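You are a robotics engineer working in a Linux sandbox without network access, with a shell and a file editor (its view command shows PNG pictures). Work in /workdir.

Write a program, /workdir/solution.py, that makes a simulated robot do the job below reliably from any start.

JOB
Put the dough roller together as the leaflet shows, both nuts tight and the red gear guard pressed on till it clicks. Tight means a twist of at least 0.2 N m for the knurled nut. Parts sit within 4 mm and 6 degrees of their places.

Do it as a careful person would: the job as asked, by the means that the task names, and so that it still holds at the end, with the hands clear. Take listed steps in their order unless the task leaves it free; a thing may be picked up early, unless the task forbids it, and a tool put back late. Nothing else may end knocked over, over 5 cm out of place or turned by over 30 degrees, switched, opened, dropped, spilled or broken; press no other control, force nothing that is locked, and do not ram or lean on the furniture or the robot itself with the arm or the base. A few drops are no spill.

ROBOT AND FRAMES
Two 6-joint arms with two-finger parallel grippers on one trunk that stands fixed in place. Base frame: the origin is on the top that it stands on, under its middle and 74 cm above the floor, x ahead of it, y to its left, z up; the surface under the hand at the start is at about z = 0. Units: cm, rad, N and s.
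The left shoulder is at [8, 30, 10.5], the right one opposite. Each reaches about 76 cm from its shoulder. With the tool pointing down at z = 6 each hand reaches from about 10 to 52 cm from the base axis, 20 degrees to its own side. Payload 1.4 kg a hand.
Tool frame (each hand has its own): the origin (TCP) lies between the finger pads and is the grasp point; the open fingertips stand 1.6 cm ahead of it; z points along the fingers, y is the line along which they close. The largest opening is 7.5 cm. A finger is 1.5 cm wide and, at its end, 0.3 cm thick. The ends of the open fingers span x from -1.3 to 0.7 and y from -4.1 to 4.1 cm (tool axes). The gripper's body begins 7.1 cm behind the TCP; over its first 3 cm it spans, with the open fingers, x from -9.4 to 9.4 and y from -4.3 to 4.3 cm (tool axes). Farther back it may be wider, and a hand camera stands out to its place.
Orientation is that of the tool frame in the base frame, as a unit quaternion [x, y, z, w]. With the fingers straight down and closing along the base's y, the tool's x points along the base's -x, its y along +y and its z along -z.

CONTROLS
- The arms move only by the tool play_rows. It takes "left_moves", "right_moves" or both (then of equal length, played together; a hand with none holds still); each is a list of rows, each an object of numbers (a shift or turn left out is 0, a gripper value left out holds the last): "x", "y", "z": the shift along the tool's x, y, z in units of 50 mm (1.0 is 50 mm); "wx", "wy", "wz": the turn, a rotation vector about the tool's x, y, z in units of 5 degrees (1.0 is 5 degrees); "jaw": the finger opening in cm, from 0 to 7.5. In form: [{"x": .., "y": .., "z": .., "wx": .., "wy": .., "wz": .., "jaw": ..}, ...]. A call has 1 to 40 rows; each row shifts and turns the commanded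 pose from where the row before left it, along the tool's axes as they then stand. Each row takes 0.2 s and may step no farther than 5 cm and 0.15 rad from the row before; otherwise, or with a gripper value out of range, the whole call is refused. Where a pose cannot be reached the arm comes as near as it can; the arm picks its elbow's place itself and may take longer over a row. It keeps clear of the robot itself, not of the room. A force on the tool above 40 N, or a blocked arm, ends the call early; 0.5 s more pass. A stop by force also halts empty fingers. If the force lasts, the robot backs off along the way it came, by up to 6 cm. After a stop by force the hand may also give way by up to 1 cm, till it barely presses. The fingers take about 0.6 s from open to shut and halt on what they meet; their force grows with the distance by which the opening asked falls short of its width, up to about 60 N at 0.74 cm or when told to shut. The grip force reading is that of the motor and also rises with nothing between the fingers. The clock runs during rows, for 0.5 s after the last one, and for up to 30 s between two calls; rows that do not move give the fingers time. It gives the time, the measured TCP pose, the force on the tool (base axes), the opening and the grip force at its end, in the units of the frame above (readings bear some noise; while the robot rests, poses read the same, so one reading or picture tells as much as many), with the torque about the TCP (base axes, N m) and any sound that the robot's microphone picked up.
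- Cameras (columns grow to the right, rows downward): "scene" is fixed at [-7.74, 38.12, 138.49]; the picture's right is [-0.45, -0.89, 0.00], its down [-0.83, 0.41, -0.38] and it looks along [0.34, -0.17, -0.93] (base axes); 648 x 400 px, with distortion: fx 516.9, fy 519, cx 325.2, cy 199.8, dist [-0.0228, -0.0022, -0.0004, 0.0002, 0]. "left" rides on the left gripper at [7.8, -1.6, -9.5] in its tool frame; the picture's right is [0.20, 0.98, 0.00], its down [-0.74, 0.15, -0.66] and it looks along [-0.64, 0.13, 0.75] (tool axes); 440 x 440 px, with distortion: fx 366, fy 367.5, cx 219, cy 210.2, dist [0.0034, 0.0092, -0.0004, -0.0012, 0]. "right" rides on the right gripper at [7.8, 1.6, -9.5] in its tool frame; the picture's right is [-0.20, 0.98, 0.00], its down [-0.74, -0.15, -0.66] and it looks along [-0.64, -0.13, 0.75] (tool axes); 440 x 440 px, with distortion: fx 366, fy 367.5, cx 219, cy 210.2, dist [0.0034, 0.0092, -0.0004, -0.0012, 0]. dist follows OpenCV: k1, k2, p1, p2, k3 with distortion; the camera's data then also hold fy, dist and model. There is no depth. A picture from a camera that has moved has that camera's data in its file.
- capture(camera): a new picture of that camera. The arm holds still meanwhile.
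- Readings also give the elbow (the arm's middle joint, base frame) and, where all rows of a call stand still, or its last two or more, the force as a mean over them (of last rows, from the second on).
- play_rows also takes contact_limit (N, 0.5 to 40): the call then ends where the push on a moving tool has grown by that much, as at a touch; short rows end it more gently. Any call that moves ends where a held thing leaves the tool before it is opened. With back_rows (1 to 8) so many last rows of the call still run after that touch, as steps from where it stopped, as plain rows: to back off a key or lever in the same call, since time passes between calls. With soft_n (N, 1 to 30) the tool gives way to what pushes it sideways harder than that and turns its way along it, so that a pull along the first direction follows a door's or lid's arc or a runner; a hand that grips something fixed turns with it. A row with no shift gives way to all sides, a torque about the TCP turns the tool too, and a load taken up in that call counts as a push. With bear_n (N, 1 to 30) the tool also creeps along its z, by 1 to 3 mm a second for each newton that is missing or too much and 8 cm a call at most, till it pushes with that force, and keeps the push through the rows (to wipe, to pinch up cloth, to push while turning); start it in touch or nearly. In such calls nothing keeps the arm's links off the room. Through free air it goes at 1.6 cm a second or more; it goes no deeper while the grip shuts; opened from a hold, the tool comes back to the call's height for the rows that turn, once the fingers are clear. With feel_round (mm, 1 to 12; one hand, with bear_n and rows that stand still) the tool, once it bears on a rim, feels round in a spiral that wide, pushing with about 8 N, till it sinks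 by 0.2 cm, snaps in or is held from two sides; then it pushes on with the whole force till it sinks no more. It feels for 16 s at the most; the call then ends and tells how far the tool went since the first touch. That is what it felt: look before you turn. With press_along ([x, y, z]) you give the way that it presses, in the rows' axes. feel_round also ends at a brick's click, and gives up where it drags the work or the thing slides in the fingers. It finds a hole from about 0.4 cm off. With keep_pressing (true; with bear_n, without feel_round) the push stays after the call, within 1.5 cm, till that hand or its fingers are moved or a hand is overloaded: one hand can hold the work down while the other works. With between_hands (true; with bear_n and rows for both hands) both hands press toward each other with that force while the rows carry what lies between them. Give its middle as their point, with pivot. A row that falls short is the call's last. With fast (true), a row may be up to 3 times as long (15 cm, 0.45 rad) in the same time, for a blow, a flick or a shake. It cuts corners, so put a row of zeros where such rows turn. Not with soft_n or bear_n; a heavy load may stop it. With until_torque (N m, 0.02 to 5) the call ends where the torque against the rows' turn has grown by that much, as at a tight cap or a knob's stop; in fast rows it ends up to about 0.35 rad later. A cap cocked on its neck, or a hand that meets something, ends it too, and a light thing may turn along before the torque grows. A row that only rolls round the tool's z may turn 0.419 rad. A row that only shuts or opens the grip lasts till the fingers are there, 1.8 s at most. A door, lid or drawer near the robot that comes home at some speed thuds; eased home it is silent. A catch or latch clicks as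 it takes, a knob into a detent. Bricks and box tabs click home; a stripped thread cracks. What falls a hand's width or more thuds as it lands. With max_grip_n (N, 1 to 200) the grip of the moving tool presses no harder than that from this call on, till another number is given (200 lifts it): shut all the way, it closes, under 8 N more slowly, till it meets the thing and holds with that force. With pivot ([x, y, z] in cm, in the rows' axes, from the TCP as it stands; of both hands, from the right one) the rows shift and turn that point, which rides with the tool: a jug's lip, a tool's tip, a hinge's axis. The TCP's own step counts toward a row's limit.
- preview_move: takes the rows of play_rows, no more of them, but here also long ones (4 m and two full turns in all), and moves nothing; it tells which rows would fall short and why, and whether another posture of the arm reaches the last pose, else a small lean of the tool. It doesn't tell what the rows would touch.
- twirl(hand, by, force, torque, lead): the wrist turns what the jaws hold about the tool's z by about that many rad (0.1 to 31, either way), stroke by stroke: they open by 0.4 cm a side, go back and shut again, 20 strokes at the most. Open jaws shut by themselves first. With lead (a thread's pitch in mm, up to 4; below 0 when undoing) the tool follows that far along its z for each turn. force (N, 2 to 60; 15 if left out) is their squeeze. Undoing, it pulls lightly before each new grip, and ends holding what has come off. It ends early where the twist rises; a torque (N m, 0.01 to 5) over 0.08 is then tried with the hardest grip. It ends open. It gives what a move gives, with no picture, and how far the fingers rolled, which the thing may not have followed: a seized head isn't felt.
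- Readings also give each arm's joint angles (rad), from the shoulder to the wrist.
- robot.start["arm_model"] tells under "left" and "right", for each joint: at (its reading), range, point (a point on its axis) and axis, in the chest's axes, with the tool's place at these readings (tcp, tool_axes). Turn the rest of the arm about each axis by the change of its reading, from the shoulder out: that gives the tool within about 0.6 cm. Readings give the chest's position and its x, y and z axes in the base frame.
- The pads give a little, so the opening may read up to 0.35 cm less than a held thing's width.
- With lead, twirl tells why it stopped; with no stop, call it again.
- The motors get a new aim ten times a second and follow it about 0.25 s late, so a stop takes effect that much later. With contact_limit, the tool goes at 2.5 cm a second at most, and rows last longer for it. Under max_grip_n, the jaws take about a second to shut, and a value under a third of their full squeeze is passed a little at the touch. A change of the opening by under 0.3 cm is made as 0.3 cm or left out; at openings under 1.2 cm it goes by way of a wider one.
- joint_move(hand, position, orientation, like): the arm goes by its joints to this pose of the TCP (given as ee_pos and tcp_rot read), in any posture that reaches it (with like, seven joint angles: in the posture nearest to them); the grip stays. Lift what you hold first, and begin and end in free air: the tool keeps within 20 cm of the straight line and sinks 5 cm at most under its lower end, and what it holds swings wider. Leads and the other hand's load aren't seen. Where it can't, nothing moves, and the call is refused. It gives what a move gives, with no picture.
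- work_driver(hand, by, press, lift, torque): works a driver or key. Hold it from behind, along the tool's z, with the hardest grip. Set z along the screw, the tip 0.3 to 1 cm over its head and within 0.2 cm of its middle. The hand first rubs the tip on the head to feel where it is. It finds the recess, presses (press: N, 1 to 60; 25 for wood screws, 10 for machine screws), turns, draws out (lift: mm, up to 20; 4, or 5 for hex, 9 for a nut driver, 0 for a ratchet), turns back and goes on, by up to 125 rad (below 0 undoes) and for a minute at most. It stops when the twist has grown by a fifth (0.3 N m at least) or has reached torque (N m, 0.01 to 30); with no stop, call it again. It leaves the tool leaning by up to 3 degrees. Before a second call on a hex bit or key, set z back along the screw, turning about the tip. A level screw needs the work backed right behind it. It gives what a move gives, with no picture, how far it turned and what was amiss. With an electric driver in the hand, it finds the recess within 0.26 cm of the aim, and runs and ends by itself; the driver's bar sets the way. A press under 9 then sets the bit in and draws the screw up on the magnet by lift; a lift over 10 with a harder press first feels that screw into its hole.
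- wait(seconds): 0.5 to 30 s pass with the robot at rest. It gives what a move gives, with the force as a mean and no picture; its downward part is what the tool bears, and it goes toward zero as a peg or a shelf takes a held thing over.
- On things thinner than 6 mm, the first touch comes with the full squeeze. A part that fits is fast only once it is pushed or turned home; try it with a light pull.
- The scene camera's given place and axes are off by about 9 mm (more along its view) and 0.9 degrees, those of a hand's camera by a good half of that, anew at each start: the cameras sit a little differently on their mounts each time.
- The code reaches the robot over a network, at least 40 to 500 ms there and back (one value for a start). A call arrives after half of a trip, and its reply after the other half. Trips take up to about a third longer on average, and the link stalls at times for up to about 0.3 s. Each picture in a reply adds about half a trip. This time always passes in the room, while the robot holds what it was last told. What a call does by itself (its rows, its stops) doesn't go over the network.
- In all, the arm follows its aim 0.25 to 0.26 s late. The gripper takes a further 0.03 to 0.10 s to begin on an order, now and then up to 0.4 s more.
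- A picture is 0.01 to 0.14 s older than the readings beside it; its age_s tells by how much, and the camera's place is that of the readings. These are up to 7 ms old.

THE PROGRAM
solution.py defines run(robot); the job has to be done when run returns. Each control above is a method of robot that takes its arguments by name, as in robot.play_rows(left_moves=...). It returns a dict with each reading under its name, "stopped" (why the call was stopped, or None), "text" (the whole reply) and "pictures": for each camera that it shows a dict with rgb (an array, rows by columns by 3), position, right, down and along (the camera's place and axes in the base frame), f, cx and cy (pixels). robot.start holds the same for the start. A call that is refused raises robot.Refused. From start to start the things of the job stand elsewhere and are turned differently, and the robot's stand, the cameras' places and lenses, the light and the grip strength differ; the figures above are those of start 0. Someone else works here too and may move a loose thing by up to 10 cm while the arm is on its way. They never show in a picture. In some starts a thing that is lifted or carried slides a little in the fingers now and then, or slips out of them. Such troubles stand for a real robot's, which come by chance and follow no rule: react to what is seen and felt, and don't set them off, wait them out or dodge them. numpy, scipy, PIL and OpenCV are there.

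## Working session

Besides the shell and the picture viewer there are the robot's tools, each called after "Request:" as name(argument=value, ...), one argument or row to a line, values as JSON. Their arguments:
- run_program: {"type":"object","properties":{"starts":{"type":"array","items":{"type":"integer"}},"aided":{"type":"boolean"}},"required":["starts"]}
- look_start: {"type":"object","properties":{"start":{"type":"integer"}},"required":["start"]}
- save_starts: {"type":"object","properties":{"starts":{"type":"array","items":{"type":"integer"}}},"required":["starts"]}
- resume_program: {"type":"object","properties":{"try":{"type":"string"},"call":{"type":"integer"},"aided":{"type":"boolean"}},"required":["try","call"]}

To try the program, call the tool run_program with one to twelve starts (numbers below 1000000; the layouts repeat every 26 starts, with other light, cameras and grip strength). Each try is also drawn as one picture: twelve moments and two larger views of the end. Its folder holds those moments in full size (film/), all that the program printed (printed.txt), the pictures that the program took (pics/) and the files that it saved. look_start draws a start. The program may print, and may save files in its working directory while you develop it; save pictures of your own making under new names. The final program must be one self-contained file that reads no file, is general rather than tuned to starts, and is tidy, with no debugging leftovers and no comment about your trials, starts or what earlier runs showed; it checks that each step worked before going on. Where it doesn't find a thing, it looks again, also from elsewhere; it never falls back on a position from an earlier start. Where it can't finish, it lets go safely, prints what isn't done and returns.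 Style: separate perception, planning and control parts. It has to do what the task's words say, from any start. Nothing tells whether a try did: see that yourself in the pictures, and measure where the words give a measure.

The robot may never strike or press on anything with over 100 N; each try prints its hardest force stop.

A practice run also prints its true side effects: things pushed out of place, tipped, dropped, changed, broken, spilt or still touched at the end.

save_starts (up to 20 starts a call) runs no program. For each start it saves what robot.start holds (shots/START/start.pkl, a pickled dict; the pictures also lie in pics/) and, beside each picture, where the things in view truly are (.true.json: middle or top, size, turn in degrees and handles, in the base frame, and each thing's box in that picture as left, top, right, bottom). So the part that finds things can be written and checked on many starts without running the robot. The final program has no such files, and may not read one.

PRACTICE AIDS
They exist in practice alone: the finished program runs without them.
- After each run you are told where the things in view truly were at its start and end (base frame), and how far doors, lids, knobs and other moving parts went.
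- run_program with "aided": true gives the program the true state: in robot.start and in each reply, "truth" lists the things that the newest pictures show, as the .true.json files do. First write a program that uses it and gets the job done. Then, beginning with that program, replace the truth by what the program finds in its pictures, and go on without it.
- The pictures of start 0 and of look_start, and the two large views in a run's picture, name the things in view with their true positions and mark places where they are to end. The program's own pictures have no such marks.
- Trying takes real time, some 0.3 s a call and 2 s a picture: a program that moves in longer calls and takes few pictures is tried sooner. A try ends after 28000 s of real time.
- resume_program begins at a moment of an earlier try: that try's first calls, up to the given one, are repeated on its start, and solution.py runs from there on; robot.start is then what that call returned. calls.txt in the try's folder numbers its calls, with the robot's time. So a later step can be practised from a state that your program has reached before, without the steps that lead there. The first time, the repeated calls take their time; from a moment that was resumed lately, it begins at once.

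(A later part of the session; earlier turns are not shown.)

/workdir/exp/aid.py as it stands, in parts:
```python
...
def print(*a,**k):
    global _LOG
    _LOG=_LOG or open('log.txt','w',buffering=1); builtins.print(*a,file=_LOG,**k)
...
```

```bash
cd /workdir && cmp solution.py old/solution_050.py && echo same && python3 -c "import ast;ast.parse(open('solution.py').read());print('parses')" && ls runs/051_start2032 && cat runs/051_start2032/printed.txt | head -40 && grep -n -i -E "upper arm|blocked" runs/051_start2032/calls.txt | head; ls -d runs/050_* runs/051_*
```

```text
same
parses
calls.txt
film
film.png
pics
printed.txt
solution.py
Setback: the short bearing is not where it was
Setback: the left arm was stopped: stopped in row 17 (left hand): the arm was blocked (upper arm on something outside); the commanded pose is now the measured one
Setback: the left arm was stopped: stopped in row 16 (left hand): the arm was blocked (upper arm on something outside); the commanded pose is now the measured one
Setback: the guard does not click
The dough roller is assembled.
runs/050_start2023
runs/050_start2024
runs/050_start2025
runs/050_start2026
runs/050_start2027
runs/050_start2029
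runs/051_start2030
runs/051_start2031
runs/051_start2032
runs/051_start2033
```

```bash
cd /workdir && for d in runs/050_* runs/051_*; do echo "== $d"; cat $d/printed.txt 2>/dev/null | cut -c1-220; done
```

```text
== runs/050_start2023
Setback: the short bearing is not where the hand expects it
Setback: the fingers do not get round the tall bearing
Setback: the fingers do not get round the tall bearing
Setback: the fingers do not get round the tall bearing
Setback: the cap is not where it was
Setback: the fingers missed the cap
Setback: the cap is not where the hand expects it
Setback: the fingers missed the cap
Setback: the fingers missed the cap
Setback: no way to bring the cap to its place
Setback: the cap is not where it was
The dough roller is assembled.
== runs/050_start2024
Setback: the cap is not where the hand expects it
The dough roller is assembled.
== runs/050_start2025
The dough roller is assembled.
== runs/050_start2026
Setback: the short bearing is not where the hand expects it
Setback: the short bearing does not sit well between the fingers
The dough roller is assembled.
== runs/050_start2027
The dough roller is assembled.
== runs/050_start2029
Setback: the short bearing is not where the hand expects it
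The dough roller is assembled.
== runs/051_start2030
The dough roller is assembled.
== runs/051_start2031
Setback: the plate does not go in
The dough roller is assembled.
== runs/051_start2032
Setback: the short bearing is not where it was
Setback: the left arm was stopped: stopped in row 17 (left hand): the arm was blocked (upper arm on something outside); the commanded pose is now the measured one
Setback: the left arm was stopped: stopped in row 16 (left hand): the arm was blocked (upper arm on something outside); the commanded pose is now the measured one
Setback: the guard does not click
The dough roller is assembled.
== runs/051_start2033
Setback: the short bearing does not go in
Setback: the handwheel roll does not go in
The dough roller is assembled.
```

View /workdir/runs/051_start2032/film.png

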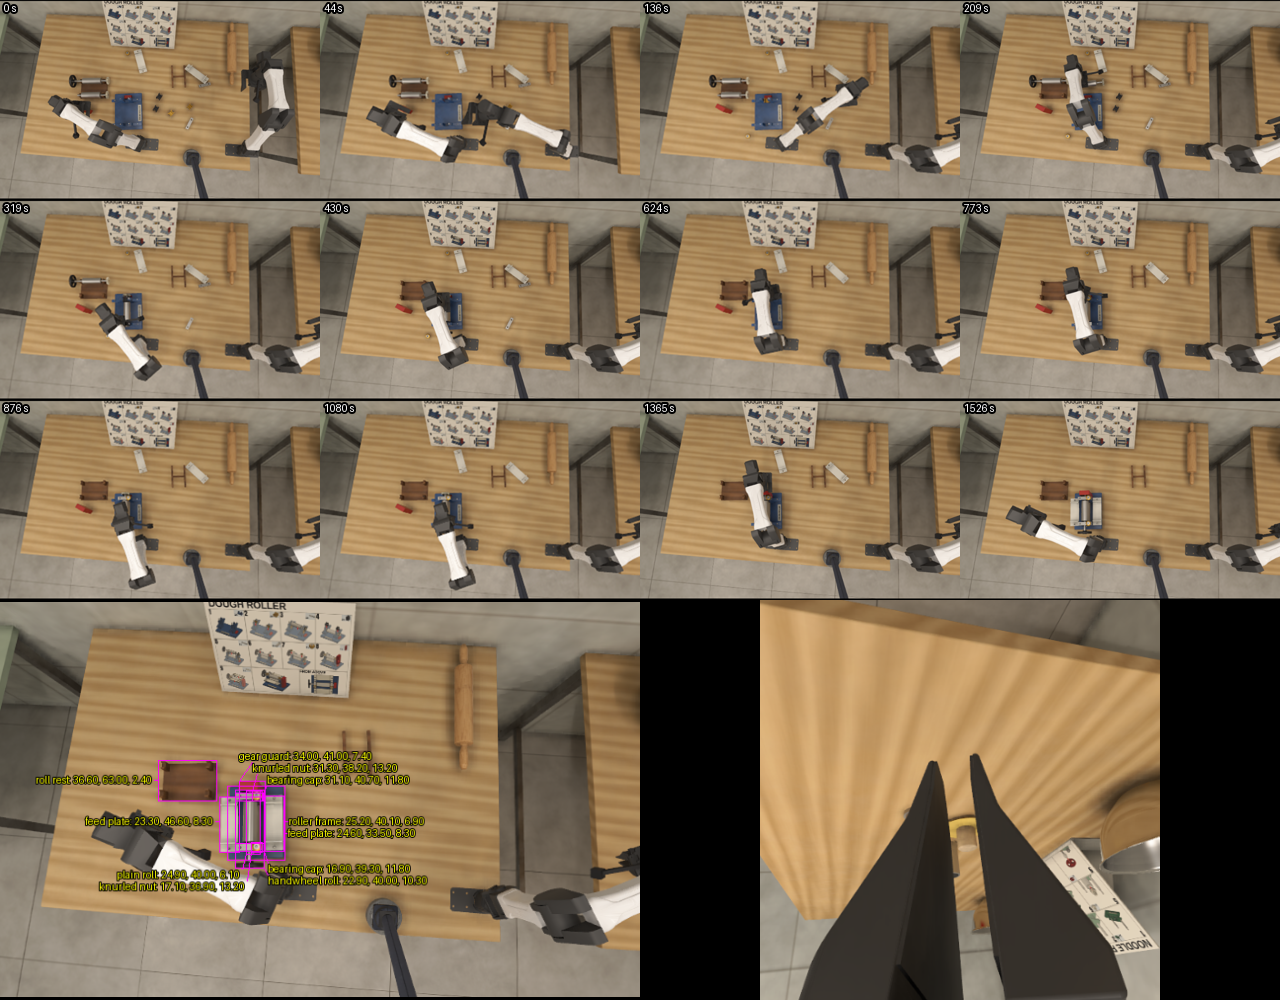

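```bash
cd /workdir && wc -l runs/051_start2032/calls.txt && cut -c1-170 runs/051_start2032/calls.txt | head -5; grep -n -i -E "stop|block" runs/051_start2032/calls.txt | cut -c1-200 | head -20; ls runs/051_start2032/film; ls runs/051_start2032/pics | grep -c png
```

```text
760 runs/051_start2032/calls.txt
1 6.3 s play_rows
2 8.5 s play_rows
3 11.8 s play_rows
4 15.5 s play_rows
5 15.6 s capture
00_0s.png
01_44s.png
02_136s.png
03_209s.png
04_319s.png
05_430s.png
06_624s.png
07_773s.png
08_876s.png
09_1080s.png
10_1365s.png
11_1526s.png
246
```

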